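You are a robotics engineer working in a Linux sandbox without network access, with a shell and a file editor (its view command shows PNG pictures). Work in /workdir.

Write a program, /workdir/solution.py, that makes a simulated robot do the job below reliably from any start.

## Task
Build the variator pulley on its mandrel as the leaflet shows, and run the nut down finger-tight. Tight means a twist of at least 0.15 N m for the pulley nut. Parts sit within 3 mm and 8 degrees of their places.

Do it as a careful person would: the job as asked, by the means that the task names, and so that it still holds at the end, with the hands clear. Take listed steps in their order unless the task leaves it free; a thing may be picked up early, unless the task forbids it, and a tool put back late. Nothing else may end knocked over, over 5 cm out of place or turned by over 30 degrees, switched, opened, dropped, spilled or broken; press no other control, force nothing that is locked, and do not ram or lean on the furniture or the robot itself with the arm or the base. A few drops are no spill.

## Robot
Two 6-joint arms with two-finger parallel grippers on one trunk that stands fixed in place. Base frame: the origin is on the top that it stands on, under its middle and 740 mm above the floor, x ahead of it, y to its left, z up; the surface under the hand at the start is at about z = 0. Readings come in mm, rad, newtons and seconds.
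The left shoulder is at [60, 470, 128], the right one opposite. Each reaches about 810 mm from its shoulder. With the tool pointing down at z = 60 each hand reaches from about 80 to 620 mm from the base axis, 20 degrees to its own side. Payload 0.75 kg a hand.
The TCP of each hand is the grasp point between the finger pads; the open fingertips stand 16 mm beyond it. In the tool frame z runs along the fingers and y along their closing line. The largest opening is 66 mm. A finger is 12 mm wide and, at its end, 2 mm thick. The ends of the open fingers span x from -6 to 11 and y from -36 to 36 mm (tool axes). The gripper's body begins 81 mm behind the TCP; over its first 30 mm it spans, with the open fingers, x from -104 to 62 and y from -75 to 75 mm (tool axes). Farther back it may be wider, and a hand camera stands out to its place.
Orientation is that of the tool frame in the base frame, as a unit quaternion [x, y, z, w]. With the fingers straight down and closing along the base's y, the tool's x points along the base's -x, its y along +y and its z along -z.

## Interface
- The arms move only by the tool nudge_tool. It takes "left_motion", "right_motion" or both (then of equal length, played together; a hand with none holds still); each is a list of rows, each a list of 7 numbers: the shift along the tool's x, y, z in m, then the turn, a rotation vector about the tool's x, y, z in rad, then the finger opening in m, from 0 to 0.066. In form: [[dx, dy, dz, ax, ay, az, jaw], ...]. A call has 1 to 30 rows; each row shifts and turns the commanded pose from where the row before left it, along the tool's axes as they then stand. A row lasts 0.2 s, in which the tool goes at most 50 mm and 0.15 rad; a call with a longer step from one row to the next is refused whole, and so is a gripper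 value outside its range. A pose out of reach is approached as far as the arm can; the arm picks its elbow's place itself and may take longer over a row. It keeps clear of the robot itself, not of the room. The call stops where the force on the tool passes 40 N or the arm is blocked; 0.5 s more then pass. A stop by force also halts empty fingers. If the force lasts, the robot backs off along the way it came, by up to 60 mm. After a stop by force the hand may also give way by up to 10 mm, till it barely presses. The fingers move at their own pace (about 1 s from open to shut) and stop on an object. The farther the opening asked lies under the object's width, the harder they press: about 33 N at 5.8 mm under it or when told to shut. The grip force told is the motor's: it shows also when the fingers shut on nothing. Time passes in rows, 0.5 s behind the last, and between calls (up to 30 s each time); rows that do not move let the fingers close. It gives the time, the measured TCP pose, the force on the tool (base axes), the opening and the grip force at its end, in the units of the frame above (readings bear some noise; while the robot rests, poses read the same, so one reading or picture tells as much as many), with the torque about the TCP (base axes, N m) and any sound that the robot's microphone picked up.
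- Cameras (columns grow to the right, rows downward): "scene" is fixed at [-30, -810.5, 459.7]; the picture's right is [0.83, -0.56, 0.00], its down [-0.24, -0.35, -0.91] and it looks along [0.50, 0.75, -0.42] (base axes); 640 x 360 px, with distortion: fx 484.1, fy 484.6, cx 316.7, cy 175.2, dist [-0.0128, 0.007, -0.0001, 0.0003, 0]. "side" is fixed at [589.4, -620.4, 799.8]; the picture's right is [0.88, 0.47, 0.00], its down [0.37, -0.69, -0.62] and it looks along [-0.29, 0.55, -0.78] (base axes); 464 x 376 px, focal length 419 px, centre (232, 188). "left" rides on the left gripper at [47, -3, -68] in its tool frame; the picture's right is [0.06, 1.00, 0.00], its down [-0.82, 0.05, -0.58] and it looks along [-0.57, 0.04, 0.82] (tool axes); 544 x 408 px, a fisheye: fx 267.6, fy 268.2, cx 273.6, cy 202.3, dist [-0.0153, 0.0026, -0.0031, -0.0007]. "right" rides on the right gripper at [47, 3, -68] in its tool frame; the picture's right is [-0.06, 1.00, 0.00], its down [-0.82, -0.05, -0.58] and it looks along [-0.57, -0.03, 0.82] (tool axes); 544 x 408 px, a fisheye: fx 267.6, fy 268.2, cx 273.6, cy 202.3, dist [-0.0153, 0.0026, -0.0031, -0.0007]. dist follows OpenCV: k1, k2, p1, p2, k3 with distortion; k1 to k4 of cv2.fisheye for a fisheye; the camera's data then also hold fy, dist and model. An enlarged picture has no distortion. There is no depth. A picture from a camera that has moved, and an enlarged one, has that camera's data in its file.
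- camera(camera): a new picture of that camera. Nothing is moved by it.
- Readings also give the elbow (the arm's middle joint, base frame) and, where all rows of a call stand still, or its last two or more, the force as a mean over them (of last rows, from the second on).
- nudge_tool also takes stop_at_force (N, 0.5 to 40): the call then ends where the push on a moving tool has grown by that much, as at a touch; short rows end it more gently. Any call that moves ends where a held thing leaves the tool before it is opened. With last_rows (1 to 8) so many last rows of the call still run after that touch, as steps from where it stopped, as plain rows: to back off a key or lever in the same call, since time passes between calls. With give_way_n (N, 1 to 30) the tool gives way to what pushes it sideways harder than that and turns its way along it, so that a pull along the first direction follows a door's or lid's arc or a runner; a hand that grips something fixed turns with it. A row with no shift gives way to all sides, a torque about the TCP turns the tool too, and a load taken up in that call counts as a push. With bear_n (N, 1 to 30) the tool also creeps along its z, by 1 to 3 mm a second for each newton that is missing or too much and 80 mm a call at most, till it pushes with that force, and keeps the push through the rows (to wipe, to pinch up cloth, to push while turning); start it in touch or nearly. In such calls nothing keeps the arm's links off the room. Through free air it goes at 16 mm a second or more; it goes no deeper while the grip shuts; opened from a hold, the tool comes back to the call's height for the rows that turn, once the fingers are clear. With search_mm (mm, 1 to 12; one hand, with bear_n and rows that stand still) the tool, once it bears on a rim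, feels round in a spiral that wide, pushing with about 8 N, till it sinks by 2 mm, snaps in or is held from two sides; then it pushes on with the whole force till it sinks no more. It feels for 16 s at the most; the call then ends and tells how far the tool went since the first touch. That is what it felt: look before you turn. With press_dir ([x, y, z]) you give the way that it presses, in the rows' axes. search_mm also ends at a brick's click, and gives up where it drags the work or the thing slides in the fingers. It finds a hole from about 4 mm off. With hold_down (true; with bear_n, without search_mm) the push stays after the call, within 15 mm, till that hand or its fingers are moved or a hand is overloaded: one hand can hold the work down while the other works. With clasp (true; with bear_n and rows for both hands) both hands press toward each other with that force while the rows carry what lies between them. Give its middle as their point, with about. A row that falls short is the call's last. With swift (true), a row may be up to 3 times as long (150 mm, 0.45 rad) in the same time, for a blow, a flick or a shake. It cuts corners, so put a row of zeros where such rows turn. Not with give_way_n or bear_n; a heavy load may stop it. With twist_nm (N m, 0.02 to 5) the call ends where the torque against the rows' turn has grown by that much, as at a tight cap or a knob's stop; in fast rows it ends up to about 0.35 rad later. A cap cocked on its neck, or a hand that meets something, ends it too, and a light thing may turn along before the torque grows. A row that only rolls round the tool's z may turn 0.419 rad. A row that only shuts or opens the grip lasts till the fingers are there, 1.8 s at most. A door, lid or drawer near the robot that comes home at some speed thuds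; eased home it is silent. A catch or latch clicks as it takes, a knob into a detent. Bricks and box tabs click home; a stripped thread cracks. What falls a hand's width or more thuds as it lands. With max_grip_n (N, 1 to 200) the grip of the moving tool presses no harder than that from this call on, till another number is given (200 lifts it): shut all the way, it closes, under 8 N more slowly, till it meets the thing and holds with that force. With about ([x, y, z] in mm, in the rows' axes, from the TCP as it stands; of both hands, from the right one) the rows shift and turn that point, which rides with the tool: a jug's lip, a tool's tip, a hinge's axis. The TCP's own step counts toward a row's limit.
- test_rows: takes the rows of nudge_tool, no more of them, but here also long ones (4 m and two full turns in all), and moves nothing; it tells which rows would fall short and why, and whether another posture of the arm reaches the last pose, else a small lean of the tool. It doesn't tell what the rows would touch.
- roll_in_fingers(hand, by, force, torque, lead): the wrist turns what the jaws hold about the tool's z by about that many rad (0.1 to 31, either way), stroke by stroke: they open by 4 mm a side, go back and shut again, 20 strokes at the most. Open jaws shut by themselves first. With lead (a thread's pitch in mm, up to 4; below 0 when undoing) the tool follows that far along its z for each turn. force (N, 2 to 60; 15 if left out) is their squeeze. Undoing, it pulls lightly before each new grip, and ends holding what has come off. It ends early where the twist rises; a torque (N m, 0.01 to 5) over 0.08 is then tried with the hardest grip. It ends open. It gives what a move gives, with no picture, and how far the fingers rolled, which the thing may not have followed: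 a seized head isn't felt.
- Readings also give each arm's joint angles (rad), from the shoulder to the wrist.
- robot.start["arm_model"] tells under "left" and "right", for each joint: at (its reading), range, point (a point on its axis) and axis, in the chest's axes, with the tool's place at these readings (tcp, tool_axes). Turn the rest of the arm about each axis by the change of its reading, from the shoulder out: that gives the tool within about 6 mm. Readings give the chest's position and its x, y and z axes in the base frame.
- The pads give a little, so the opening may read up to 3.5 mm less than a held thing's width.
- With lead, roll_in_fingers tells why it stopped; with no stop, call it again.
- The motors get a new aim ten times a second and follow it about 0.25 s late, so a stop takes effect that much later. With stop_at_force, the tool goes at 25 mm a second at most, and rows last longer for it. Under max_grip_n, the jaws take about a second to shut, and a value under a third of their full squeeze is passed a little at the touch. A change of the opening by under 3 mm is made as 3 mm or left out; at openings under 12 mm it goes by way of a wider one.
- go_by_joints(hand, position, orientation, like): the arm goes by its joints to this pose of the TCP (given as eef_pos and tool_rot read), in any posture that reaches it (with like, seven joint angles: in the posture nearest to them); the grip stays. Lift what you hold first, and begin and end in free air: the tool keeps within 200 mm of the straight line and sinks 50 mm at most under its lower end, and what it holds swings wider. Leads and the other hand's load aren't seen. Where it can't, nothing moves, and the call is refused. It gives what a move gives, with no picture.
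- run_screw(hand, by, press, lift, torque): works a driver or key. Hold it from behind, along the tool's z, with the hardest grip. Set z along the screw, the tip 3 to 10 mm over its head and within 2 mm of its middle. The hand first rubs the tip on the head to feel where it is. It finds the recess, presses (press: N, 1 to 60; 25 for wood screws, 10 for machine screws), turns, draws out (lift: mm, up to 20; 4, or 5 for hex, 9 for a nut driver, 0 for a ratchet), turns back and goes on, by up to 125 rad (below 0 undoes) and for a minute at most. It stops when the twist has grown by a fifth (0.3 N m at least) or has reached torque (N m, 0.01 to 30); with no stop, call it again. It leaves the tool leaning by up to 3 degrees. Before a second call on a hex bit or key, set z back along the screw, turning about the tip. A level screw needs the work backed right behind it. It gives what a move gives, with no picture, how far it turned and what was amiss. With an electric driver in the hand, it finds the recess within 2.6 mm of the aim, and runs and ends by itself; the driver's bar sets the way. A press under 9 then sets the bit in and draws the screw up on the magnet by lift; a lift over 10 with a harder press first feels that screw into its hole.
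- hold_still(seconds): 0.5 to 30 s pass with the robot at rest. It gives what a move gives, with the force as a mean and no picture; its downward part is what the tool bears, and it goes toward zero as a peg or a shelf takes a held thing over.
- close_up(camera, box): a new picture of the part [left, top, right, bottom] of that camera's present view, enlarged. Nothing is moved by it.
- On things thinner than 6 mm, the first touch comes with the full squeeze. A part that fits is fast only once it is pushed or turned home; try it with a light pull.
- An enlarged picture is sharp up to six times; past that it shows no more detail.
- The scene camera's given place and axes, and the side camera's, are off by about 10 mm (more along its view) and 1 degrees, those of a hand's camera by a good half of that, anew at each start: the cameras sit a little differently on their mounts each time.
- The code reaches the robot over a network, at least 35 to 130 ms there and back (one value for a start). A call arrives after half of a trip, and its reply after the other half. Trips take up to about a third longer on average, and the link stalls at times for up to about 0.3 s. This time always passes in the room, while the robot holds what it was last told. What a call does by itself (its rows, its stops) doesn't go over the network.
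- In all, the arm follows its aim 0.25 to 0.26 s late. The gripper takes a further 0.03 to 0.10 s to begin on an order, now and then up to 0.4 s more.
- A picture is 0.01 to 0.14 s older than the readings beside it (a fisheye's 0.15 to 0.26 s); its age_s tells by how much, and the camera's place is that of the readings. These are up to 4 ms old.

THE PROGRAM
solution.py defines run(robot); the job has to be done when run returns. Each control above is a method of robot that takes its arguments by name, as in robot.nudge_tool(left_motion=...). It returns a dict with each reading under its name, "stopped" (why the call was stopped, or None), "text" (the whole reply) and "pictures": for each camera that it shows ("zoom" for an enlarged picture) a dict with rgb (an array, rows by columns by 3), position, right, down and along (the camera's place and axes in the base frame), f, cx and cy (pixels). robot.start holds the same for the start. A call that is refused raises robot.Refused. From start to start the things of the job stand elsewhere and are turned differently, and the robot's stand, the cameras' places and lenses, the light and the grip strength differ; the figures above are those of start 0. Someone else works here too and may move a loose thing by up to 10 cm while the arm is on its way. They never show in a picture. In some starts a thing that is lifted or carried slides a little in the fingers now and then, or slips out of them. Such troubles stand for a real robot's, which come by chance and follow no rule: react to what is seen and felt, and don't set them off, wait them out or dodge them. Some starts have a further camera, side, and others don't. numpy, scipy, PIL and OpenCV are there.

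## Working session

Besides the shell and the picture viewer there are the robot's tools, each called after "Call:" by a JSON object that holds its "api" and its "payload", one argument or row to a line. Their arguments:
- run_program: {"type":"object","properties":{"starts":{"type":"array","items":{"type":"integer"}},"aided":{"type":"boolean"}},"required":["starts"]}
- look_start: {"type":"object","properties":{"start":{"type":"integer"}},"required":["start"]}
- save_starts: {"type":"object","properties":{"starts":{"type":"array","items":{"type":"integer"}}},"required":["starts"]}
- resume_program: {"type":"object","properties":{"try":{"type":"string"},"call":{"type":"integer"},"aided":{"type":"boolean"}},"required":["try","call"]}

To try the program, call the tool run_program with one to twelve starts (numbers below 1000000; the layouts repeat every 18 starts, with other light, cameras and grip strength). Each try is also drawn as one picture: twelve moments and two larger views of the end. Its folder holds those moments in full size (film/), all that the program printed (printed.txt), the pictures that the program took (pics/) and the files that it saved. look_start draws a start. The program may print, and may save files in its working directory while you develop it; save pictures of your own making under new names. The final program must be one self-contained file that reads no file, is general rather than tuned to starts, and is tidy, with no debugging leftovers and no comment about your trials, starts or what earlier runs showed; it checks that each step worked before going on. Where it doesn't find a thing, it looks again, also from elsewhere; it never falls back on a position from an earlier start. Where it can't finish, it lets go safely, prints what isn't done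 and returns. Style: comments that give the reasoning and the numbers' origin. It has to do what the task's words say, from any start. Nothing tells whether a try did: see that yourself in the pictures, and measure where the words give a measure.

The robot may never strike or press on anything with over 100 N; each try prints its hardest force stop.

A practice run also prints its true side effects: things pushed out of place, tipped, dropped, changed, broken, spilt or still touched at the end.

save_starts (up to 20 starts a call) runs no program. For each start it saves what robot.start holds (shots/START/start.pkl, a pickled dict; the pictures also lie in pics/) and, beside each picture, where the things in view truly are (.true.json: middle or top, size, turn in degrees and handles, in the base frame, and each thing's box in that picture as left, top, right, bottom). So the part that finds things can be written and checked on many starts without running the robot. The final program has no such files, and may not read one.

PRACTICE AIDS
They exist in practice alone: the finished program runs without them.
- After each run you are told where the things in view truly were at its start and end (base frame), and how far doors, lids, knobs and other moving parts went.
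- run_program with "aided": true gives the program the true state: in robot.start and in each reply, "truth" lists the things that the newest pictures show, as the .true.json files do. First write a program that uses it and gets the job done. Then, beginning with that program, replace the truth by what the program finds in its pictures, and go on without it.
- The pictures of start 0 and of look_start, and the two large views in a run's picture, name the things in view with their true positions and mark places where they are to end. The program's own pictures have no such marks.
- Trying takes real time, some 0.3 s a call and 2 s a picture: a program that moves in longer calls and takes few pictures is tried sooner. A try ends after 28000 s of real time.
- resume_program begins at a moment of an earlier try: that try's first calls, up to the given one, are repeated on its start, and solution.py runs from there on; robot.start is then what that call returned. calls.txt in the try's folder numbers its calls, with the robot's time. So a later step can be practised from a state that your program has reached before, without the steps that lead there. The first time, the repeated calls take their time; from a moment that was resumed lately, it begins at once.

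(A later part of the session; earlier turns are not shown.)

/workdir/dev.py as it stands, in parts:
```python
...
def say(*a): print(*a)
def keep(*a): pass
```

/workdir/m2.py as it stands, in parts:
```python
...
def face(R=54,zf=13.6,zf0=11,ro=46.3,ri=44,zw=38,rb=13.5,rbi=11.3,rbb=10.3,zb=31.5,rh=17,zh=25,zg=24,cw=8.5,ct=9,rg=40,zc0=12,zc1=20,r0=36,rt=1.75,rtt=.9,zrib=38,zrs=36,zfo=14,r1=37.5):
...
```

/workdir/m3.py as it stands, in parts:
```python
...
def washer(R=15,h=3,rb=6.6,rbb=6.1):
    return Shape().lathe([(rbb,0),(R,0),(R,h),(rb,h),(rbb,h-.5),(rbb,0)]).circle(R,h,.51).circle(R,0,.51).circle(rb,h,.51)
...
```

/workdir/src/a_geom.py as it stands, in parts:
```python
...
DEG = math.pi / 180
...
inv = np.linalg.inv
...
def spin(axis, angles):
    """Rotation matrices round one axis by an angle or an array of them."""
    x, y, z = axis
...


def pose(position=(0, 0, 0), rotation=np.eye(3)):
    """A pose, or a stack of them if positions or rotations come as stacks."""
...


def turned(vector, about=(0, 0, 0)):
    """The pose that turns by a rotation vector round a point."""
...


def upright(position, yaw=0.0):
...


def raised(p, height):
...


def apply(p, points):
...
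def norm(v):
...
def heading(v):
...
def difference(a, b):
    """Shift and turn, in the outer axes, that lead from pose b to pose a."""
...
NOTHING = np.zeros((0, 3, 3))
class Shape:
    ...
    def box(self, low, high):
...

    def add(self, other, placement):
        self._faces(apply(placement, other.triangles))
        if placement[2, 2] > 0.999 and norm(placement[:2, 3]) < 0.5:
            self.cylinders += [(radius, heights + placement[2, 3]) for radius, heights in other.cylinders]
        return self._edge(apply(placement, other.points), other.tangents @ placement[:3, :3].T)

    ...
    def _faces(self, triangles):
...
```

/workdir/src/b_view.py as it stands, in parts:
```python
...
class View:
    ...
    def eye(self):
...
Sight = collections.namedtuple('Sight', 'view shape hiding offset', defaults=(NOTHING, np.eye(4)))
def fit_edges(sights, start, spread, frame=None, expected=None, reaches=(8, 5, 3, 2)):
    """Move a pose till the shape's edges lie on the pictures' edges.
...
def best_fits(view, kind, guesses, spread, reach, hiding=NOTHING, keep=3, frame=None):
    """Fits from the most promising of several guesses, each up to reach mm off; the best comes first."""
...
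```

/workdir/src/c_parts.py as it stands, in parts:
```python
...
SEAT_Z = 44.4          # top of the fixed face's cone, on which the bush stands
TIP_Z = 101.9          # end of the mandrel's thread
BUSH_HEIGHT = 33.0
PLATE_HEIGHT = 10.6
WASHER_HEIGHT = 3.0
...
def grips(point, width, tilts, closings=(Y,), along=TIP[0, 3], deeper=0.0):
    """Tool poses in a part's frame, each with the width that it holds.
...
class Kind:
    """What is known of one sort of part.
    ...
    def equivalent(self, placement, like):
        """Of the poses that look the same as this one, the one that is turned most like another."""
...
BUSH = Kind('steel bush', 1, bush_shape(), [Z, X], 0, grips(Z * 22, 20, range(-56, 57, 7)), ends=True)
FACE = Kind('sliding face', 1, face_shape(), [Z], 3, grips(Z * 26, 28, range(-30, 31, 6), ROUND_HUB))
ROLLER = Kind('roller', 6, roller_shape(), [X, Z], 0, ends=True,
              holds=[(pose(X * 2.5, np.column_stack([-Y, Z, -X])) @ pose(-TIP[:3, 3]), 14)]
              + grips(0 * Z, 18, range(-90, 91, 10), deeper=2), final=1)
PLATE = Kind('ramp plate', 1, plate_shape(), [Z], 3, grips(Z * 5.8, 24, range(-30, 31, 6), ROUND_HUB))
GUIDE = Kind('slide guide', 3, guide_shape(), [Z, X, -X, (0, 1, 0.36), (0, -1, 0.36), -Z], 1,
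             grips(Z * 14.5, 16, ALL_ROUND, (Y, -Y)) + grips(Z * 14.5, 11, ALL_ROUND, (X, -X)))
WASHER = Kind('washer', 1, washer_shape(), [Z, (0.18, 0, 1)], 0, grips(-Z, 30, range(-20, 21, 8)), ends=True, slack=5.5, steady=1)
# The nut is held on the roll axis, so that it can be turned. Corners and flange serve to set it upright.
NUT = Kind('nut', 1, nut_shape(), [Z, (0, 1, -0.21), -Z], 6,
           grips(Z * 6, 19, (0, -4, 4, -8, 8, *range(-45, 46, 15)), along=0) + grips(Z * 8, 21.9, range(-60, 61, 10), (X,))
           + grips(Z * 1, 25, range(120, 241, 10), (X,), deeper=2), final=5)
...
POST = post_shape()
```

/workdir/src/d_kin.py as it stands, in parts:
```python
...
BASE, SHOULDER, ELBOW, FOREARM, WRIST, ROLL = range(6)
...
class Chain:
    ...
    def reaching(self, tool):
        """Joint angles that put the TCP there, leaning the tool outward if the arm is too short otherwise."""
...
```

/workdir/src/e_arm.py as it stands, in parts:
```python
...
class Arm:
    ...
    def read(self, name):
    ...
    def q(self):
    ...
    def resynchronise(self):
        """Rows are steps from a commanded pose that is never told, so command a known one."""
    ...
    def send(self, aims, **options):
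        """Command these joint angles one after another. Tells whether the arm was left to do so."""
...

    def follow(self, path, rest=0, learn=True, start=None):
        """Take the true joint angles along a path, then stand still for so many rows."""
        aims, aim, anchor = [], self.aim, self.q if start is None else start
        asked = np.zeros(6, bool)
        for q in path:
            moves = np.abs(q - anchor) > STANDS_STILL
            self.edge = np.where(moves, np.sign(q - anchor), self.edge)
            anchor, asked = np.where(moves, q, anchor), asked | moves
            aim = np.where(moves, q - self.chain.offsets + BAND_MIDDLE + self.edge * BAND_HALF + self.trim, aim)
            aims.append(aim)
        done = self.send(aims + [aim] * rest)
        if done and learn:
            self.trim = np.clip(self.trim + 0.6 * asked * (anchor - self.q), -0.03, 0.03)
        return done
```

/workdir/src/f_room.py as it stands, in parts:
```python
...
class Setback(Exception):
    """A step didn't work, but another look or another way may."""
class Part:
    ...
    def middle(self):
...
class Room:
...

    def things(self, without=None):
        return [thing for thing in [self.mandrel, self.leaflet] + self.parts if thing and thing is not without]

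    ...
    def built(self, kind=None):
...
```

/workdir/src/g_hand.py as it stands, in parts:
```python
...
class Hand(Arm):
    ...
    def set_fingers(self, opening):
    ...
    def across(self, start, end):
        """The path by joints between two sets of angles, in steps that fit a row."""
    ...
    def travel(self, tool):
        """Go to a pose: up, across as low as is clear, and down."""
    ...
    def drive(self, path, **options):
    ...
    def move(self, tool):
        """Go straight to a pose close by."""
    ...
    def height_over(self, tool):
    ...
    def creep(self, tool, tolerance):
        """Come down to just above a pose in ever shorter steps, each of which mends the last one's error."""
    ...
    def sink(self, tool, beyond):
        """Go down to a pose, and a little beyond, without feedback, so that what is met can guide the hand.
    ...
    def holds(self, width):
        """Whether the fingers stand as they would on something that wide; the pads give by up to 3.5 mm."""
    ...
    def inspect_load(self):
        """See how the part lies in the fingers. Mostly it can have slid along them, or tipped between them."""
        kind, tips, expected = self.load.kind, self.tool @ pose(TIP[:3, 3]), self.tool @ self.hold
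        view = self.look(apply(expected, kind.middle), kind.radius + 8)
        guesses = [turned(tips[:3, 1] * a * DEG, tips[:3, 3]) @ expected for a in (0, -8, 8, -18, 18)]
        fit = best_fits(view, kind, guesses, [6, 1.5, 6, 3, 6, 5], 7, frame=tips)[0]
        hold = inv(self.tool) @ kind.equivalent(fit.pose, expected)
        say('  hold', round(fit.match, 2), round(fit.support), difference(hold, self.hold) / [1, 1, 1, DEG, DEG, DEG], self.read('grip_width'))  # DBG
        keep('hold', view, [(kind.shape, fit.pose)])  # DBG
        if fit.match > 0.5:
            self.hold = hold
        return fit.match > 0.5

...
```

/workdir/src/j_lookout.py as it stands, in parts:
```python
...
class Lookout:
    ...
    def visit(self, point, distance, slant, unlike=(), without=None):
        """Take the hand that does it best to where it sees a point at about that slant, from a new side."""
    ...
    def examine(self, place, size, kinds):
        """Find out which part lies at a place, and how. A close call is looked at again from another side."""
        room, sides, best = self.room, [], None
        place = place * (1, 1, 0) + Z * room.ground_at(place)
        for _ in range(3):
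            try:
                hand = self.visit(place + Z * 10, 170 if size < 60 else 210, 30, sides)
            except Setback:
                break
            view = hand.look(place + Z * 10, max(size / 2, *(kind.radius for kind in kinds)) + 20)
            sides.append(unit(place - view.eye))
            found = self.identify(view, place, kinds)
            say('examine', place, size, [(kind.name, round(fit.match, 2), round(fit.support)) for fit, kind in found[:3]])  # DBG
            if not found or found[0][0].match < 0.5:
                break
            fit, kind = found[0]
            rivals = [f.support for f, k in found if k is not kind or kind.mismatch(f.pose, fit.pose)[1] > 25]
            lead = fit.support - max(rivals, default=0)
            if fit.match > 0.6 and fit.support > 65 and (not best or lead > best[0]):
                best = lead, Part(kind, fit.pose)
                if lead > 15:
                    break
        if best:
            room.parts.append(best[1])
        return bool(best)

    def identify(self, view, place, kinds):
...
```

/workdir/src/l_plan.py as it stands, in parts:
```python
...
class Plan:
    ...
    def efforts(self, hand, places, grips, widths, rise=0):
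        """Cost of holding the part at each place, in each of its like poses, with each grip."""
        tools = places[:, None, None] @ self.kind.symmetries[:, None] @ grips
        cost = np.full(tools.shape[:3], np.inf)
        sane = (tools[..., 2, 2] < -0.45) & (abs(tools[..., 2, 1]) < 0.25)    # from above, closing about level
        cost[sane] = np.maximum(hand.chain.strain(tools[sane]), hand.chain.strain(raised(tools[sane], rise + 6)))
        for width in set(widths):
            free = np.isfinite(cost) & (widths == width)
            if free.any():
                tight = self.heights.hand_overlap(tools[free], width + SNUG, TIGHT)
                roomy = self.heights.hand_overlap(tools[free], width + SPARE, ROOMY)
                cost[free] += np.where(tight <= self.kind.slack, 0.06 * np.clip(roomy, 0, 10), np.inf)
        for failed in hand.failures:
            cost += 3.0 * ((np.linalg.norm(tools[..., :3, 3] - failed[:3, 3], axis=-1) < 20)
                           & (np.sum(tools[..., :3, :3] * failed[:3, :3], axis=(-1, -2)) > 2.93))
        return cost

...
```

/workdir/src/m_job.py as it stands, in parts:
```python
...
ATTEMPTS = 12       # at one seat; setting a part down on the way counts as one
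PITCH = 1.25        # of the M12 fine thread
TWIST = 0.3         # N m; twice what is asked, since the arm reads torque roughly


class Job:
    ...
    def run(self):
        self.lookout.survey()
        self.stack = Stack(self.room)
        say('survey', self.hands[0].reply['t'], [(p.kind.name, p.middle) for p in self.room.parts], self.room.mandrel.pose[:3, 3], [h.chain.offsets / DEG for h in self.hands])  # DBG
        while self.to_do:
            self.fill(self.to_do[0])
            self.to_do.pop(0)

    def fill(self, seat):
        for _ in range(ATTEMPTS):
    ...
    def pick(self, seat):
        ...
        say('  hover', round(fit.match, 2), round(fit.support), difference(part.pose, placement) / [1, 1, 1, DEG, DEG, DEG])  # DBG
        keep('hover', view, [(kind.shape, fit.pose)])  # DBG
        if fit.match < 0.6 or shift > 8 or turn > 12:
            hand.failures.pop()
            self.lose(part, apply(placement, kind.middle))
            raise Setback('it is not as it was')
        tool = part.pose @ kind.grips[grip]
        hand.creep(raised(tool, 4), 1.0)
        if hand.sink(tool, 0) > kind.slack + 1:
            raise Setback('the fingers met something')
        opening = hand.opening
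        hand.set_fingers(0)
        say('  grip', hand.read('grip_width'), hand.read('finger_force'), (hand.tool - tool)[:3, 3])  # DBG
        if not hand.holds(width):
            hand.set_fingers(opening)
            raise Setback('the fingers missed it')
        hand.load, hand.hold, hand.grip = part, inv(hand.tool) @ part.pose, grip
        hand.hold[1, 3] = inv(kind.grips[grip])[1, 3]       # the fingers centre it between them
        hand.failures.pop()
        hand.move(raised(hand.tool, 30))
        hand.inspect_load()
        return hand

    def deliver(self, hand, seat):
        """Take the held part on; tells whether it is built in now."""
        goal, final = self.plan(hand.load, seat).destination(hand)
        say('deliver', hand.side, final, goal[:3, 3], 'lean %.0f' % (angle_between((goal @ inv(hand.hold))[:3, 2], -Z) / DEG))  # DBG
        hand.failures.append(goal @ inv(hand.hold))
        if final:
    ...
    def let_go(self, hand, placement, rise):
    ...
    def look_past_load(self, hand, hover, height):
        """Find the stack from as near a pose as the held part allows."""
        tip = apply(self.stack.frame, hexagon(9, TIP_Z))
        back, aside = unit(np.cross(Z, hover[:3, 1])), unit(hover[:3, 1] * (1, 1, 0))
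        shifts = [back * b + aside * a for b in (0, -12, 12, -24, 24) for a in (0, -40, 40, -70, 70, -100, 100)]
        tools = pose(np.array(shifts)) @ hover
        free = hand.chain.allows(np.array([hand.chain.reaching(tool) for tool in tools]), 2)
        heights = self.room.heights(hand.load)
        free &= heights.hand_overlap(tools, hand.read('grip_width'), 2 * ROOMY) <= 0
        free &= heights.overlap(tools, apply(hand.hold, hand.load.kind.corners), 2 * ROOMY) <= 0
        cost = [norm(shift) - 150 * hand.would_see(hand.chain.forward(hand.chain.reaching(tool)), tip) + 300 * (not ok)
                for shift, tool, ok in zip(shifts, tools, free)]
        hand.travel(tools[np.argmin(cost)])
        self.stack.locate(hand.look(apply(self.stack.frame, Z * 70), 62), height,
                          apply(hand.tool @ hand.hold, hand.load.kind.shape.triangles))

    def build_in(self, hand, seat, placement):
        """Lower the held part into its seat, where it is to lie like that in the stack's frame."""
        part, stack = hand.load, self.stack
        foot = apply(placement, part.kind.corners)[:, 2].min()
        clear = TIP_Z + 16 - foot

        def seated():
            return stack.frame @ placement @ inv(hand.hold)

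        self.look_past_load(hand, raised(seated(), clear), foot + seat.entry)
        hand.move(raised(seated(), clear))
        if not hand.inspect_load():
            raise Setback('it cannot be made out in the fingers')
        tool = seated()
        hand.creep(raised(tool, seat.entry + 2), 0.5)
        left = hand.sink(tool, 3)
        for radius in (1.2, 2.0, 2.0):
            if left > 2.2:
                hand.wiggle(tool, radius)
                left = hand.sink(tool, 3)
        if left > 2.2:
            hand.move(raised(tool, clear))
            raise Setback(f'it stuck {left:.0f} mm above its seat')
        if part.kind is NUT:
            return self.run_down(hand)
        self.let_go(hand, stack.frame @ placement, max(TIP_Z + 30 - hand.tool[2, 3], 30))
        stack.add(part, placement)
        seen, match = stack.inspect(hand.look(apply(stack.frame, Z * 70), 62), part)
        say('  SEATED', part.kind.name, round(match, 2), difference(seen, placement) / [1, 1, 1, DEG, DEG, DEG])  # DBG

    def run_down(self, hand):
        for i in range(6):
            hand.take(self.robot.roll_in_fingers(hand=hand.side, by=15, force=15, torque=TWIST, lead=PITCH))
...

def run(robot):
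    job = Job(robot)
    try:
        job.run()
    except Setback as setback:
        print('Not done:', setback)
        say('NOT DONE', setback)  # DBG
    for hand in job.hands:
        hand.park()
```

```bash
cd /workdir && cp -r src old/src_017 && python3 - <<'E'
import re
def sub(f,a,b,n=1):
    s=open(f).read(); assert s.count(a)>=1,(f,a); open(f,'w').write(s.replace(a,b,n))
# arm: options
sub('src/e_arm.py','def follow(self, path, rest=0, learn=True, start=None):','def follow(self, path, rest=0, learn=True, start=None, **options):')
sub('src/e_arm.py','done = self.send(aims + [aim] * rest)','done = self.send(aims + [aim] * rest, **options)')
# shapes that only hide
sub('src/a_geom.py','''    def add(self, other, placement):
        self._faces(apply(placement, other.triangles))
''','''    def add(self, other, placement, edges=True):
        self._faces(apply(placement, other.triangles))
        if not edges:
            return self
''')
sub('src/c_parts.py',"grips(-Z, 30, range(-20, 21, 8)), ends=True, slack=5.5, steady=1)","grips(-0.3 * Z, 30, range(-20, 21, 8)),\n              ends=True, slack=5.5, steady=1)")
sub('src/j_lookout.py','''        if best:
            room.parts.append(best[1])
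        return bool(best)
''','''        if best:
            room.add(best[1])
        return bool(best)
''')
sub('src/f_room.py','''    def things(self, without=None):''','''    def add(self, part):
        self.parts.append(part)
        if part.kind is WASHER and 14.5 < part.middle[2] < 22:
            # That high, it rests on a bar across its tray. The bar's ends stand out, and must not be gripped.
            bar = Shape().box((-17, -8, 0), (17, 8, 30))
            there = upright(part.middle * (1, 1, 0), heading(self.mandrel.pose[:, 0]))
            self.stand = np.concatenate([self.stand, apply(there, bar.triangles)])

    def things(self, without=None):''')
sub('src/l_plan.py','''                cost[free] += np.where(tight <= self.kind.slack, 0.06 * np.clip(roomy, 0, 10), np.inf)''',
'''                cost[free] += np.where(tight <= self.kind.slack, 0.3 * tight.clip(0) + 0.06 * roomy.clip(0, 10), np.inf)''')
sub('src/l_plan.py','> 2.93))','> 1 + 2 * math.cos(25 * DEG)))')
E
cat > src/k_stack.py <<'E'


# --------------------------------------------------------------------------
# The pulley on its mandrel.
# --------------------------------------------------------------------------

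# A place in the stack's frame, and how far above it a part that comes down first meets something.
Seat = collections.namedtuple('Seat', 'kind pose entry')
PLATE_Z = SEAT_Z + BUSH_HEIGHT
WASHER_Z = PLATE_Z + PLATE_HEIGHT
TIGHT_Z = WASHER_Z + WASHER_HEIGHT      # the nut's foot when it is run down
THREAD_Z = 97.8                         # and when it rests on the start of the thread
SEATS = ([Seat(BUSH, pose(Z * SEAT_Z), TIP_Z - SEAT_Z), Seat(FACE, pose(Z * SEAT_Z), BUSH_HEIGHT)]
         # A roller lies across its channel, at the inner end of the slope.
         + [Seat(ROLLER, turned(Z * a * DEG) @ pose((26.8, 0, SEAT_Z + 23.4), spin(X, 90 * DEG)), 9) for a in range(30, 360, 60)]
         + [Seat(PLATE, pose(Z * PLATE_Z), TIP_Z - PLATE_Z)]
         + [Seat(GUIDE, turned(Z * a * DEG) @ pose((37.2, 0, SEAT_Z + 25.5)), 12.5) for a in range(0, 360, 120)]
         + [Seat(WASHER, pose(Z * WASHER_Z), TIP_Z - WASHER_Z), Seat(NUT, pose(Z * THREAD_Z), TIP_Z - THREAD_Z)])


class Stack:
    """Its frame stands at the mandrel's foot, with x toward a rib of the sliding face."""

    def __init__(self, room):
        self.room, self.members = room, {}      # each built part's pose in the frame
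        self.frame = room.mandrel.pose @ turned(Z * -90 * DEG)      # as the leaflet draws it

    def model(self, without=None):
        """Rollers and guides have play, so they only hide things; their edges would mislead."""
        shape = Shape().add(POST, np.eye(4))
        for part, placement in self.members.items():
            if part is not without:
                shape.add(part.kind.shape, placement, edges=part.kind not in (ROLLER, GUIDE, NUT))
        return Kind('stack', 1, shape, [Z], 3)

    def add(self, part, placement):
        self.members[part], part.built, part.pose = placement, True, self.frame @ placement

    def remove(self, part):
        del self.members[part]
        part.built = False

    def look(self, hand):
        return hand.look(apply(self.frame, Z * 70), 62)

    def locate(self, view, height, hiding=NOTHING):
        """Set the frame by a picture, so that it is right at that height for the hand that took it."""
        turns = (0, -5, 5, -10, 10, -20, 20) if self.room.built(FACE) else (0,)
        point = apply(self.frame, Z * height)
        fit = best_fits(view, self.model(), [self.frame @ turned(Z * a * DEG) for a in turns],
                        [10, 10, 5, 0.4, 0.4, 6], 12, hiding, keep=2, frame=pose(point))[0]
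        say('  stack', round(fit.match, 2), round(fit.support), apply(fit.pose, Z * height) - point, difference(fit.pose, self.frame)[3:] / DEG)  # DBG
        keep('stack', view, [(self.model().shape, fit.pose)])  # DBG
        if fit.match < 0.5:
            raise Setback('the mandrel does not look as it should')
        self.frame = upright(apply(fit.pose, Z * height) - Z * height, heading(fit.pose[:, 0]))
        self.room.mandrel.pose[:3, 3] = self.frame[:3, 3]
        for part, placement in self.members.items():
            part.pose = self.frame @ placement

    def inspect(self, view, part, spread, steps=(np.eye(4),)):
        """Fit a part against the rest, from its seat or from such steps off it. The pose is told in the frame."""
        dump('inspect', view, self, part)  # DBG
        self.locate(view, part.middle[2])
        rest = self.model(without=part).shape
        frame = fit_edges([Sight(view, rest, part.triangles)], self.frame, [0.7, 0.7, 0.7, 0.2, 0.2, 3],
                          pose(apply(self.frame, Z * part.middle[2]))).pose
        seat, scale = frame @ self.members[part], view.scale(part.middle)
        sight = Sight(view, part.kind.shape, apply(frame, rest.triangles))
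        fit = max((fit_edges([sight], seat @ step, spread, pose(apply(seat, part.kind.middle)),
                             reaches=(2.5 * scale, 1.7 * scale, scale, 3, 2)) for step in steps), key=lambda fit: fit.match)
        keep('seated', view, [(part.kind.shape, fit.pose), (rest, frame)])  # DBG
        return fit._replace(pose=inv(frame) @ part.kind.equivalent(fit.pose, seat))
E
cat > src/m_nut.py <<'E'


# --------------------------------------------------------------------------
# Running the nut down, in strokes of the hand's last joint.
# --------------------------------------------------------------------------

PITCH = 1.25            # of the M12 fine thread
STROKE = 240 * DEG      # four flats; it fits the joint's range wherever the flats stand
TWIST = 0.3             # N m; twice what is asked, since the arm reads torque roughly
LOOSE_GRIP = 30         # mm; the fingers pass the nut's corners by 4 mm a side


class NutRunner:
    def __init__(self, hands, lookout, stack):
        self.lookout, self.stack, self.nut = lookout, stack, stack.room.built(NUT)[0]
        self.hand = min(hands, key=lambda hand: norm(self.nut.middle - hand.chain.shoulder))

    @property
    def gap(self):
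        """Between the nut and the washer."""
        return self.stack.members[self.nut][2, 3] - TIGHT_Z

    def measure(self, hand):
        """See how high the nut stands and where its flats are."""
        steps = [upright(Z * z, a * DEG) for z in (0, -2, 2) for a in (0, -20, 20)]
        fit = self.stack.inspect(self.stack.look(hand), self.nut, [0.4, 0.4, 3, 1, 1, 15], steps)
        say('  NUT', round(fit.match, 2), round(self.gap, 2), fit.pose[:3, 3] - Z * TIGHT_Z, difference(fit.pose, self.stack.members[self.nut])[3:] / DEG)  # DBG
        if fit.match < 0.5:
            raise Setback('the nut cannot be made out')
        self.stack.add(self.nut, upright(Z * fit.pose[2, 3], heading(fit.pose[:, 0])))

    def on_flats(self, roll):
        """The tool's pose on the pair of flats for which the last joint is nearest to that angle."""
        return min(self.nut.pose @ NUT.symmetries @ NUT.grips[0],
                   key=lambda tool: abs(self.hand.chain.reaching(tool)[ROLL] - roll))

    def stroke(self, step):
        """Grip, turn by so much a row, and let go. Tells how far it went before the twist rose, or None."""
        hand, tool = self.hand, self.on_flats(-STROKE / 2)
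        hand.drive(hand.across(hand.q, hand.chain.reaching(raised(tool, 1)))[1:], rest=1)
        hand.move(tool)
        say('  at', (hand.tool - tool)[:3, 3], hand.reply['t'])  # DBG
        hand.set_fingers(0)
        if not hand.holds(20.5):
            raise Setback('the fingers missed the nut')
        # The hand follows the thread, and 3 mm of push, some 5 N, make it catch.
        push, before = 3 * (self.gap > THREAD_Z - TIGHT_Z - 1.5), hand.q[ROLL]
        path = [hand.chain.reaching(tool @ upright(Z * (push + PITCH * a / (2 * math.pi)), a))
                for a in np.linspace(0, STROKE, math.ceil(STROKE / step) + 1)]
        free = hand.follow(path, learn=False, twist_nm=TWIST)
        angle = hand.q[ROLL] - before
        say('  stroke', round(angle / DEG), hand.reply['stopped'], (hand.tool - tool)[:3, 3], hand.read('grip_width'), hand.read('finger_force'), hand.read('contact_force'), hand.read('wrist_torque'))  # DBG
        hand.set_fingers(LOOSE_GRIP)
        if not free:
            hand.resynchronise()
        drop = min(PITCH * angle / (2 * math.pi), max(self.gap, 0))
        self.stack.add(self.nut, self.stack.members[self.nut] @ upright(-Z * drop, -angle))
        return None if free else angle

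    def run(self):
        hand = self.hand
        hand.opening = LOOSE_GRIP
        hand.travel(raised(self.on_flats(-STROKE / 2), 30))
        self.measure(hand)
        hand.creep(raised(self.on_flats(-STROKE / 2), 10), 0.7)
        for _ in range(16):
            angle = self.stroke(0.13 if self.gap > 1.8 else 0.04)
            self.measure(hand)
            if angle is not None and angle < 25 * DEG:
                break
        hand.move(raised(hand.tool, 30))
        self.measure(hand)
        self.measure(self.lookout.visit(self.nut.middle, 170, 55))
E
git mv 2>/dev/null; mv src/m_job.py src/n_job.py; python3 - <<'E'
def sub(f,a,b,n=1):
    s=open(f).read(); assert s.count(a)>=1,(f,a); open(f,'w').write(s.replace(a,b,n))
f='/workdir/src/n_job.py'
sub(f,'''PITCH = 1.25        # of the M12 fine thread
TWIST = 0.3         # N m; twice what is asked, since the arm reads torque roughly
''','')
sub(f,'''            self.to_do.pop(0)
''','''            self.to_do.pop(0)
        NutRunner(self.hands, self.lookout, self.stack).run()
''')
sub(f,"if hand.sink(tool, 0) > kind.slack + 1:","if hand.sink(tool, 0) > (1.8 if kind is WASHER else 3):      # about half of what the fingers would get hold of")
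sub(f,'''        hand.load, hand.hold, hand.grip = part, inv(hand.tool) @ part.pose, grip
        hand.hold[1, 3] = inv(kind.grips[grip])[1, 3]       # the fingers centre it between them
        hand.failures.pop()
        hand.move(raised(hand.tool, 30))
''','''        hand.load, hand.hold, hand.grip = part, inv(hand.tool) @ part.pose, grip
        hand.hold[1, 3] = inv(kind.grips[grip])[1, 3]       # the fingers centre it between them
        tool = hand.tool
        hand.move(raised(tool, 11))
        say('  lift', round(hand.height_over(tool), 1), hand.read('contact_force'))  # DBG
        if hand.height_over(tool) < 3.5:
            hand.move(tool)
            self.let_go(hand, part.pose, 20)
            raise Setback('the fingers caught what it lies on')
        hand.failures.pop()
        hand.move(raised(tool, 30))
''')
sub(f,"self.stack.locate(hand.look(apply(self.stack.frame, Z * 70), 62), height,\n                          apply(","self.stack.locate(self.stack.look(hand), height, apply(")
s=open(f).read()
a=s.index("        if part.kind is NUT:\n"); b=s.index("def run(robot)")
s=s[:a]+'''        self.let_go(hand, stack.frame @ placement, max(TIP_Z + 30 - hand.tool[2, 3], 30))
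        stack.add(part, placement)
        fit = stack.inspect(stack.look(hand), part, [1.5, 1.5, 1.5, 4, 4, 4])
        say('  SEATED', part.kind.name, round(fit.match, 2), round(fit.support), difference(fit.pose, placement) / [1, 1, 1, DEG, DEG, DEG])  # DBG


'''+s[b:]
open(f,'w').write(s)
sub('/workdir/src/g_hand.py','for a in (0, -8, 8, -18, 18)]','for a in (0, -8, 8, -16, 16, -26, 26)]')
E
cat >> x1.py <<'E'
DUMPED=[0]
def dump(name,view,stack,part):
    DUMPED[0]+=1
    pickle.dump(dict(jpg=cv2.imencode('.png',view.rgb)[1],lens=view.lens.__dict__,camera=view.camera,blockers=view.blockers,frame=stack.frame,
        members=[(p.kind.name,T,p is part) for p,T in stack.members.items()]),open('d%03d_%s.pkl'%(DUMPED[0],name),'wb'))
E
echo 'def dump(*a): pass' >> dev.py
./mk.sh x1.py; sed -i 's/    def roll_in_fingers.*//' mock.py; OMP_NUM_THREADS=1 python3 mock.py 0 3 2>&1 | tail -20
```

```text
0 calls 499 pics 95 t 904 cpu 16
3 calls 523 pics 98 t 963 cpu 30
```

Call:
{"api": "run_program", "payload": {
  "starts": [1,2,3,4,5,6]
}}

```text
start 1: the program crashed; ended at 1324 s after 735 calls; force stops 0; side effects: none; picture: runs/018_start1/film.png
truly, at the start (base frame, mm): steel bush middle [213.0, 307.0, 17.0], turned -43.0 degrees; sliding pulley face middle [213.0, -48.0, 19.0], turned 168.0 degrees; ramp plate middle [255.0, 119.0, 5.0], turned -107.0 degrees; roller weight middle [291.0, -220.0, 17.0], turned -90.0 degrees; roller weight middle [291.0, -265.0, 17.0], turned -90.0 degrees; roller weight middle [291.0, -310.0, 17.0], turned -90.0 degrees; roller weight middle [329.0, -220.0, 17.0], turned -90.0 degrees; roller weight middle [329.0, -265.0, 17.0], turned -90.0 degrees; roller weight middle [329.0, -310.0, 17.0],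 turned -90.0 degrees; slide guide middle [348.0, 52.0, 10.0], turned -111.0 degrees; slide guide middle [283.0, -411.0, 10.0], turned 108.0 degrees; slide guide middle [131.0, -215.0, 10.0], turned 73.0 degrees; thick washer middle [417.0, -344.0, 18.0], turned -90.0 degrees; pulley nut middle [504.0, 149.0, 7.0], turned 31.0 degrees; leaflet middle [576.0, -120.0, 133.0], turned -94.0 degrees
truly, at the end (base frame, mm): steel bush middle [390.0, -60.0, 61.0], turned -17.0 degrees; sliding pulley face middle [390.0, -60.0, 63.0], turned 119.0 degrees; ramp plate middle [390.0, -60.0, 82.0], turned -122.0 degrees; roller weight middle [403.0, -83.0, 67.0], turned 119.0 degrees; roller weight middle [404.0, -38.0, 67.0], turned -121.0 degrees; roller weight middle [364.0, -60.0, 67.0], turned 179.0 degrees; roller weight middle [416.0, -60.0, 67.0], turned 179.0 degrees; roller weight middle [378.0, -37.0, 67.0], turned -61.0 degrees; roller weight middle [377.0, -83.0, 67.0], turned -121.0 degrees; slide guide middle [358.0, -41.0, 80.0], turned 149.0 degrees; slide guide middle [389.0, -97.0, 80.0], turned -91.0 degrees; slide guide middle [422.0, -42.0, 80.0], turned 29.0 degrees; thick washer middle [390.0, -60.0, 89.0], turned -17.0 degrees; pulley nut middle [390.0, -60.0, 97.0], turned -6.0 degrees; leaflet middle [576.0, -120.0, 133.0], turned -94.0 degrees
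steel bush: the left hand was stopped: stopped in row 17 (left hand): the arm was blocked (upper arm on something outside); the commanded pose is now the measured one
steel bush: the left hand was stopped: stopped in row 6 (left hand): the arm was blocked (upper arm on something outside); the commanded pose is now the measured one
Not done: the fingers missed the nut
Traceback (most recent call last):
  File "solution.py", line 1936, in run
    hand.park()
    ~~~~~~~~~^^
  File "solution.py", line 1057, in park
    self.route(pose(self.chain.shoulder * (1, 1, 0) + (240, 0, 270), DOWN))
    ~~~~~~~~~~^^^^^^^^^^^^^^^^^^^^^^^^^^^^^^^^^^^^^^^^^^^^^^^^^^^^^^^^^^^^^
  File "solution.py", line 1076, in route
    raise Setback(f'the {self.side} hand fell short')
<run_path>.Setback: the right hand fell short

start 2: the program ran to its end; ended at 1252 s after 671 calls; force stops 1, the hardest at 40 N; side effects: none; picture: runs/018_start2/film.png
truly, at the start (base frame, mm): steel bush middle [361.0, 169.0, 17.0], turned 111.0 degrees; sliding pulley face middle [195.0, 172.0, 19.0], turned -125.0 degrees; ramp plate middle [367.0, 467.0, 5.0], turned -171.0 degrees; roller weight middle [291.0, -120.0, 17.0], turned -90.0 degrees; roller weight middle [291.0, -165.0, 17.0], turned -90.0 degrees; roller weight middle [291.0, -210.0, 17.0], turned -90.0 degrees; roller weight middle [329.0, -120.0, 17.0], turned -90.0 degrees; roller weight middle [329.0, -165.0, 17.0], turned -90.0 degrees; roller weight middle [329.0, -210.0, 17.0], turned -96.0 degrees; slide guide middle [473.0, -39.0, 10.0], turned 177.0 degrees; slide guide middle [209.0, -155.0, 10.0], turned -106.0 degrees; slide guide middle [282.0, 52.0, 10.0], turned -154.0 degrees; thick washer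 middle [417.0, -244.0, 18.0], turned -90.0 degrees; pulley nut middle [243.0, 360.0, 7.0], turned -114.0 degrees; leaflet middle [608.0, 72.0, 133.0], turned -89.0 degrees
truly, at the end (base frame, mm): steel bush middle [390.0, 40.0, 61.0], turned 69.0 degrees; sliding pulley face middle [390.0, 40.0, 63.0], turned -129.0 degrees; ramp plate middle [390.0, 39.0, 82.0], turned 110.0 degrees; roller weight middle [399.0, 15.0, 67.0], turned -69.0 degrees; roller weight middle [406.0, 60.0, 67.0], turned -129.0 degrees; roller weight middle [364.0, 43.0, 67.0], turned 171.0 degrees; roller weight middle [416.0, 35.0, 67.0], turned -9.0 degrees; roller weight middle [380.0, 64.0, 67.0], turned -69.0 degrees; roller weight middle [373.0, 20.0, 67.0], turned -129.0 degrees; slide guide middle [361.0, 63.0, 80.0], turned 140.0 degrees; slide guide middle [384.0, 3.0, 80.0], turned -99.0 degrees; slide guide middle [424.0, 53.0, 80.0], turned 20.0 degrees; thick washer middle [391.0, 40.0, 89.0], turned -61.0 degrees; pulley nut middle [390.0, 40.0, 97.0], turned -119.0 degrees
slide guide: it is not as it was

start 3: the program crashed; ended at 1094 s after 732 calls; force stops 1, the hardest at 40 N; side effects: pulley nut is still touched; picture: runs/018_start3/film.png
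truly, at the start (base frame, mm): steel bush middle [248.0, 340.0, 17.0], turned -147.0 degrees; sliding pulley face middle [212.0, 101.0, 19.0], turned 6.0 degrees; ramp plate middle [496.0, 344.0, 5.0], turned -135.0 degrees; roller weight middle [291.0, -170.0, 17.0], turned -90.0 degrees; roller weight middle [291.0, -215.0, 17.0], turned -90.0 degrees; roller weight middle [292.0, -260.0, 17.0], turned -92.0 degrees; roller weight middle [329.0, -170.0, 17.0], turned -90.0 degrees; roller weight middle [329.0, -215.0, 17.0], turned -90.0 degrees; roller weight middle [329.0, -260.0, 17.0], turned -90.0 degrees; slide guide middle [122.0, -200.0, 10.0], turned -93.0 degrees; slide guide middle [494.0, -238.0, 10.0], turned -108.0 degrees; slide guide middle [469.0, -87.0, 10.0], turned 171.0 degrees; thick washer middle [417.0, -294.0, 18.0], turned -90.0 degrees; pulley nut middle [460.0, 120.0, 7.0], turned -140.0 degrees; leaflet middle [601.0, 6.0, 133.0], turned -92.0 degrees
truly, at the end (base frame, mm): steel bush middle [390.0, -10.0, 61.0], turned -142.0 degrees; sliding pulley face middle [390.0, -10.0, 63.0], turned 114.0 degrees; ramp plate middle [390.0, -10.0, 82.0], turned -126.0 degrees; roller weight middle [401.0, -34.0, 67.0], turned -66.0 degrees; roller weight middle [416.0, -14.0, 67.0], turned -6.0 degrees; roller weight middle [380.0, 14.0, 67.0], turned -66.0 degrees; roller weight middle [406.0, 10.0, 67.0], turned -126.0 degrees; roller weight middle [365.0, -7.0, 67.0], turned 174.0 degrees; roller weight middle [375.0, -31.0, 67.0], turned -126.0 degrees; slide guide middle [425.0, 5.0, 80.0], turned 24.0 degrees; slide guide middle [386.0, -47.0, 80.0], turned -96.0 degrees; slide guide middle [360.0, 11.0, 80.0], turned 144.0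 degrees; thick washer middle [390.0, -9.0, 89.0], turned -51.0 degrees; pulley nut middle [390.0, -10.0, 105.0], turned -93.0 degrees; leaflet middle [601.0, 6.0, 133.0], turned -92.0 degrees
steel bush: the left hand fell short
sliding face: the fingers missed it
sliding face: the fingers missed it
sliding face: the fingers missed it
sliding face: the fingers missed it
sliding face: the fingers caught what it lies on
sliding face: the fingers caught what it lies on
ramp plate: it stuck 10 mm above its seat
slide guide: it stuck 12 mm above its seat
Not done: the fingers missed the nut
Traceback (most recent call last):
  File "solution.py", line 1936, in run
    hand.park()
    ~~~~~~~~~^^
  File "solution.py", line 1057, in park
    self.route(pose(self.chain.shoulder * (1, 1, 0) + (240, 0, 270), DOWN))
    ~~~~~~~~~~^^^^^^^^^^^^^^^^^^^^^^^^^^^^^^^^^^^^^^^^^^^^^^^^^^^^^^^^^^^^^
  File "solution.py", line 1073, in route
    self.drive(leg, rest=2 * last, learn=last)
    ~~~~~~~~~~^^^^^^^^^^^^^^^^^^^^^^^^^^^^^^^^
  File "solution.py", line 1080, in drive
    raise Setback(f"the {self.side} hand was stopped: {self.reply['stopped'] or 'out of reach'}")
<run_path>.Setback: the right hand was stopped: stopped in row 2 (right hand): the force on the tool passed its limit at 40 N (the readings are from after the stop); the commanded pose is now the measured one

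start 4: the program ran to its end; ended at 1022 s after 593 calls; force stops 0; side effects: none; picture: runs/018_start4/film.png
truly, at the start (base frame, mm): steel bush middle [341.0, -57.0, 17.0], turned -154.0 degrees; sliding pulley face middle [226.0, 158.0, 19.0], turned 113.0 degrees; ramp plate middle [248.0, 351.0, 5.0], turned -109.0 degrees; roller weight middle [141.0, -220.0, 17.0], turned -90.0 degrees; roller weight middle [141.0, -265.0, 17.0], turned -90.0 degrees; roller weight middle [141.0, -310.0, 17.0], turned -90.0 degrees; roller weight middle [179.0, -220.0, 17.0], turned -90.0 degrees; roller weight middle [179.0, -265.0, 17.0], turned -90.0 degrees; roller weight middle [179.0, -310.0, 17.0], turned -90.0 degrees; slide guide middle [333.0, -330.0, 10.0], turned 138.0 degrees; slide guide middle [144.0, -128.0, 10.0], turned -39.0 degrees; slide guide middle [321.0, -257.0, 10.0], turned 113.0 degrees; thick washer middle [267.0, -344.0, 18.0], turned -90.0 degrees; pulley nut middle [344.0, -107.0, 7.0], turned -93.0 degrees; leaflet middle [489.0, -97.0, 133.0], turned -90.0 degrees
truly, at the end (base frame, mm): steel bush middle [240.0, -60.0, 61.0], turned -166.0 degrees; sliding pulley face middle [240.0, -60.0, 63.0], turned 118.0 degrees; ramp plate middle [240.0, -60.0, 82.0], turned -123.0 degrees; roller weight middle [252.0, -83.0, 67.0], turned -62.0 degrees; roller weight middle [266.0, -60.0, 67.0], turned 178.0 degrees; roller weight middle [228.0, -37.0, 67.0], turned -62.0 degrees; roller weight middle [253.0, -38.0, 67.0], turned -122.0 degrees; roller weight middle [214.0, -58.0, 67.0], turned 178.0 degrees; roller weight middle [227.0, -82.0, 67.0], turned -122.0 degrees; slide guide middle [238.0, -97.0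, 80.0], turned -92.0 degrees; slide guide middle [273.0, -43.0, 80.0], turned 28.0 degrees; slide guide middle [209.0, -40.0, 80.0], turned 149.0 degrees; thick washer middle [240.0, -60.0, 89.0], turned -52.0 degrees; pulley nut middle [240.0, -60.0, 97.0], turned -113.0 degrees

start 5: the program ran to its end; ended at 1174 s after 651 calls; force stops 1, the hardest at 40 N; side effects: none; picture: runs/018_start5/film.png
truly, at the start (base frame, mm): steel bush middle [164.0, -11.0, 17.0], turned -43.0 degrees; sliding pulley face middle [201.0, 183.0, 19.0], turned 79.0 degrees; ramp plate middle [435.0, 355.0, 5.0], turned 119.0 degrees; roller weight middle [241.0, -120.0, 17.0], turned -90.0 degrees; roller weight middle [241.0, -165.0, 17.0], turned -90.0 degrees; roller weight middle [241.0, -210.0, 17.0], turned -90.0 degrees; roller weight middle [279.0, -120.0, 17.0], turned -90.0 degrees; roller weight middle [279.0, -165.0, 17.0], turned -90.0 degrees; roller weight middle [279.0, -210.0, 17.0], turned -90.0 degrees; slide guide middle [406.0, 205.0, 10.0], turned -109.0 degrees; slide guide middle [513.0, -269.0, 10.0], turned 111.0 degrees; slide guide middle [367.0, 178.0, 10.0], turned 55.0 degrees; thick washer middle [367.0, -244.0, 18.0], turned -90.0 degrees; pulley nut middle [201.0, 45.0, 7.0], turned 65.0 degrees; leaflet middle [584.0, 40.0, 133.0], turned -90.0 degrees
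truly, at the end (base frame, mm): steel bush middle [340.0, 40.0, 61.0], turned 163.0 degrees; sliding pulley face middle [340.0, 40.0, 63.0], turned 116.0 degrees; ramp plate middle [340.0, 40.0, 82.0], turned 115.0 degrees; roller weight middle [351.0, 17.0, 67.0], turned -64.0 degrees; roller weight middle [354.0, 61.0, 67.0], turned 56.0 degrees; roller weight middle [314.0, 42.0, 67.0], turned 176.0 degrees; roller weight middle [365.0, 37.0, 67.0], turned -4.0 degrees; roller weight middle [328.0, 63.0, 67.0], turned -64.0 degrees; roller weight middle [325.0, 18.0, 67.0], turned -124.0 degrees; slide guide middle [337.0, 3.0, 80.0], turned -94.0 degrees; slide guide middle [309.0, 60.0, 80.0], turned 145.0 degrees; slide guide middle [373.0, 56.0, 80.0], turned 26.0 degrees; thick washer middle [341.0, 40.0, 89.0], turned -56.0 degrees; pulley nut middle [340.0, 40.0, 97.0], turned 57.0 degrees

start 6: the program ran to its end; ended at 1352 s after 731 calls; force stops 0; side effects: none; picture: runs/018_start6/film.png
truly, at the start (base frame, mm): steel bush middle [325.0, 234.0, 17.0], turned 113.0 degrees; sliding pulley face middle [149.0, 139.0, 19.0], turned -169.0 degrees; ramp plate middle [399.0, 389.0, 5.0], turned -94.0 degrees; roller weight middle [191.0, -70.0, 17.0], turned -90.0 degrees; roller weight middle [191.0, -115.0, 17.0], turned -90.0 degrees; roller weight middle [193.0, -160.0, 17.0], turned -88.0 degrees; roller weight middle [229.0, -70.0, 17.0], turned -90.0 degrees; roller weight middle [229.0, -115.0, 17.0], turned -90.0 degrees; roller weight middle [229.0, -160.0, 17.0], turned -90.0 degrees; slide guide middle [323.0, 155.0, 20.0], turned -120.0 degrees; slide guide middle [500.0, -202.0, 10.0], turned -117.0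 degrees; slide guide middle [225.0, -195.0, 18.0], turned -88.0 degrees; thick washer middle [317.0, -194.0, 18.0], turned -90.0 degrees; pulley nut middle [144.0, 44.0, 7.0], turned 72.0 degrees; leaflet middle [508.0, 91.0, 133.0], turned -96.0 degrees
truly, at the end (base frame, mm): steel bush middle [290.0, 90.0, 61.0], turned 95.0 degrees; sliding pulley face middle [290.0, 90.0, 63.0], turned -132.0 degrees; ramp plate middle [290.0, 90.0, 82.0], turned -134.0 degrees; roller weight middle [315.0, 84.0, 67.0], turned 168.0 degrees; roller weight middle [282.0, 115.0, 67.0], turned -72.0 degrees; roller weight middle [272.0, 71.0, 67.0], turned -132.0 degrees; roller weight middle [297.0, 65.0, 67.0], turned -72.0 degrees; roller weight middle [307.0, 109.0, 67.0], turned -132.0 degrees; roller weight middle [264.0, 95.0, 67.0], turned -12.0 degrees; slide guide middle [281.0, 54.0, 80.0], turned -102.0 degrees; slide guide middle [262.0, 116.0, 80.0], turned 137.0 degrees; slide guide middle [325.0, 101.0, 80.0], turned 17.0 degrees; thick washer middle [290.0, 90.0, 89.0], turned -50.0 degrees; pulley nut middle [290.0, 90.0, 97.0], turned -73.0 degrees
nut: there is no clear way
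nut: there is no clear way
nut: there is no clear way
nut: there is no clear way
```

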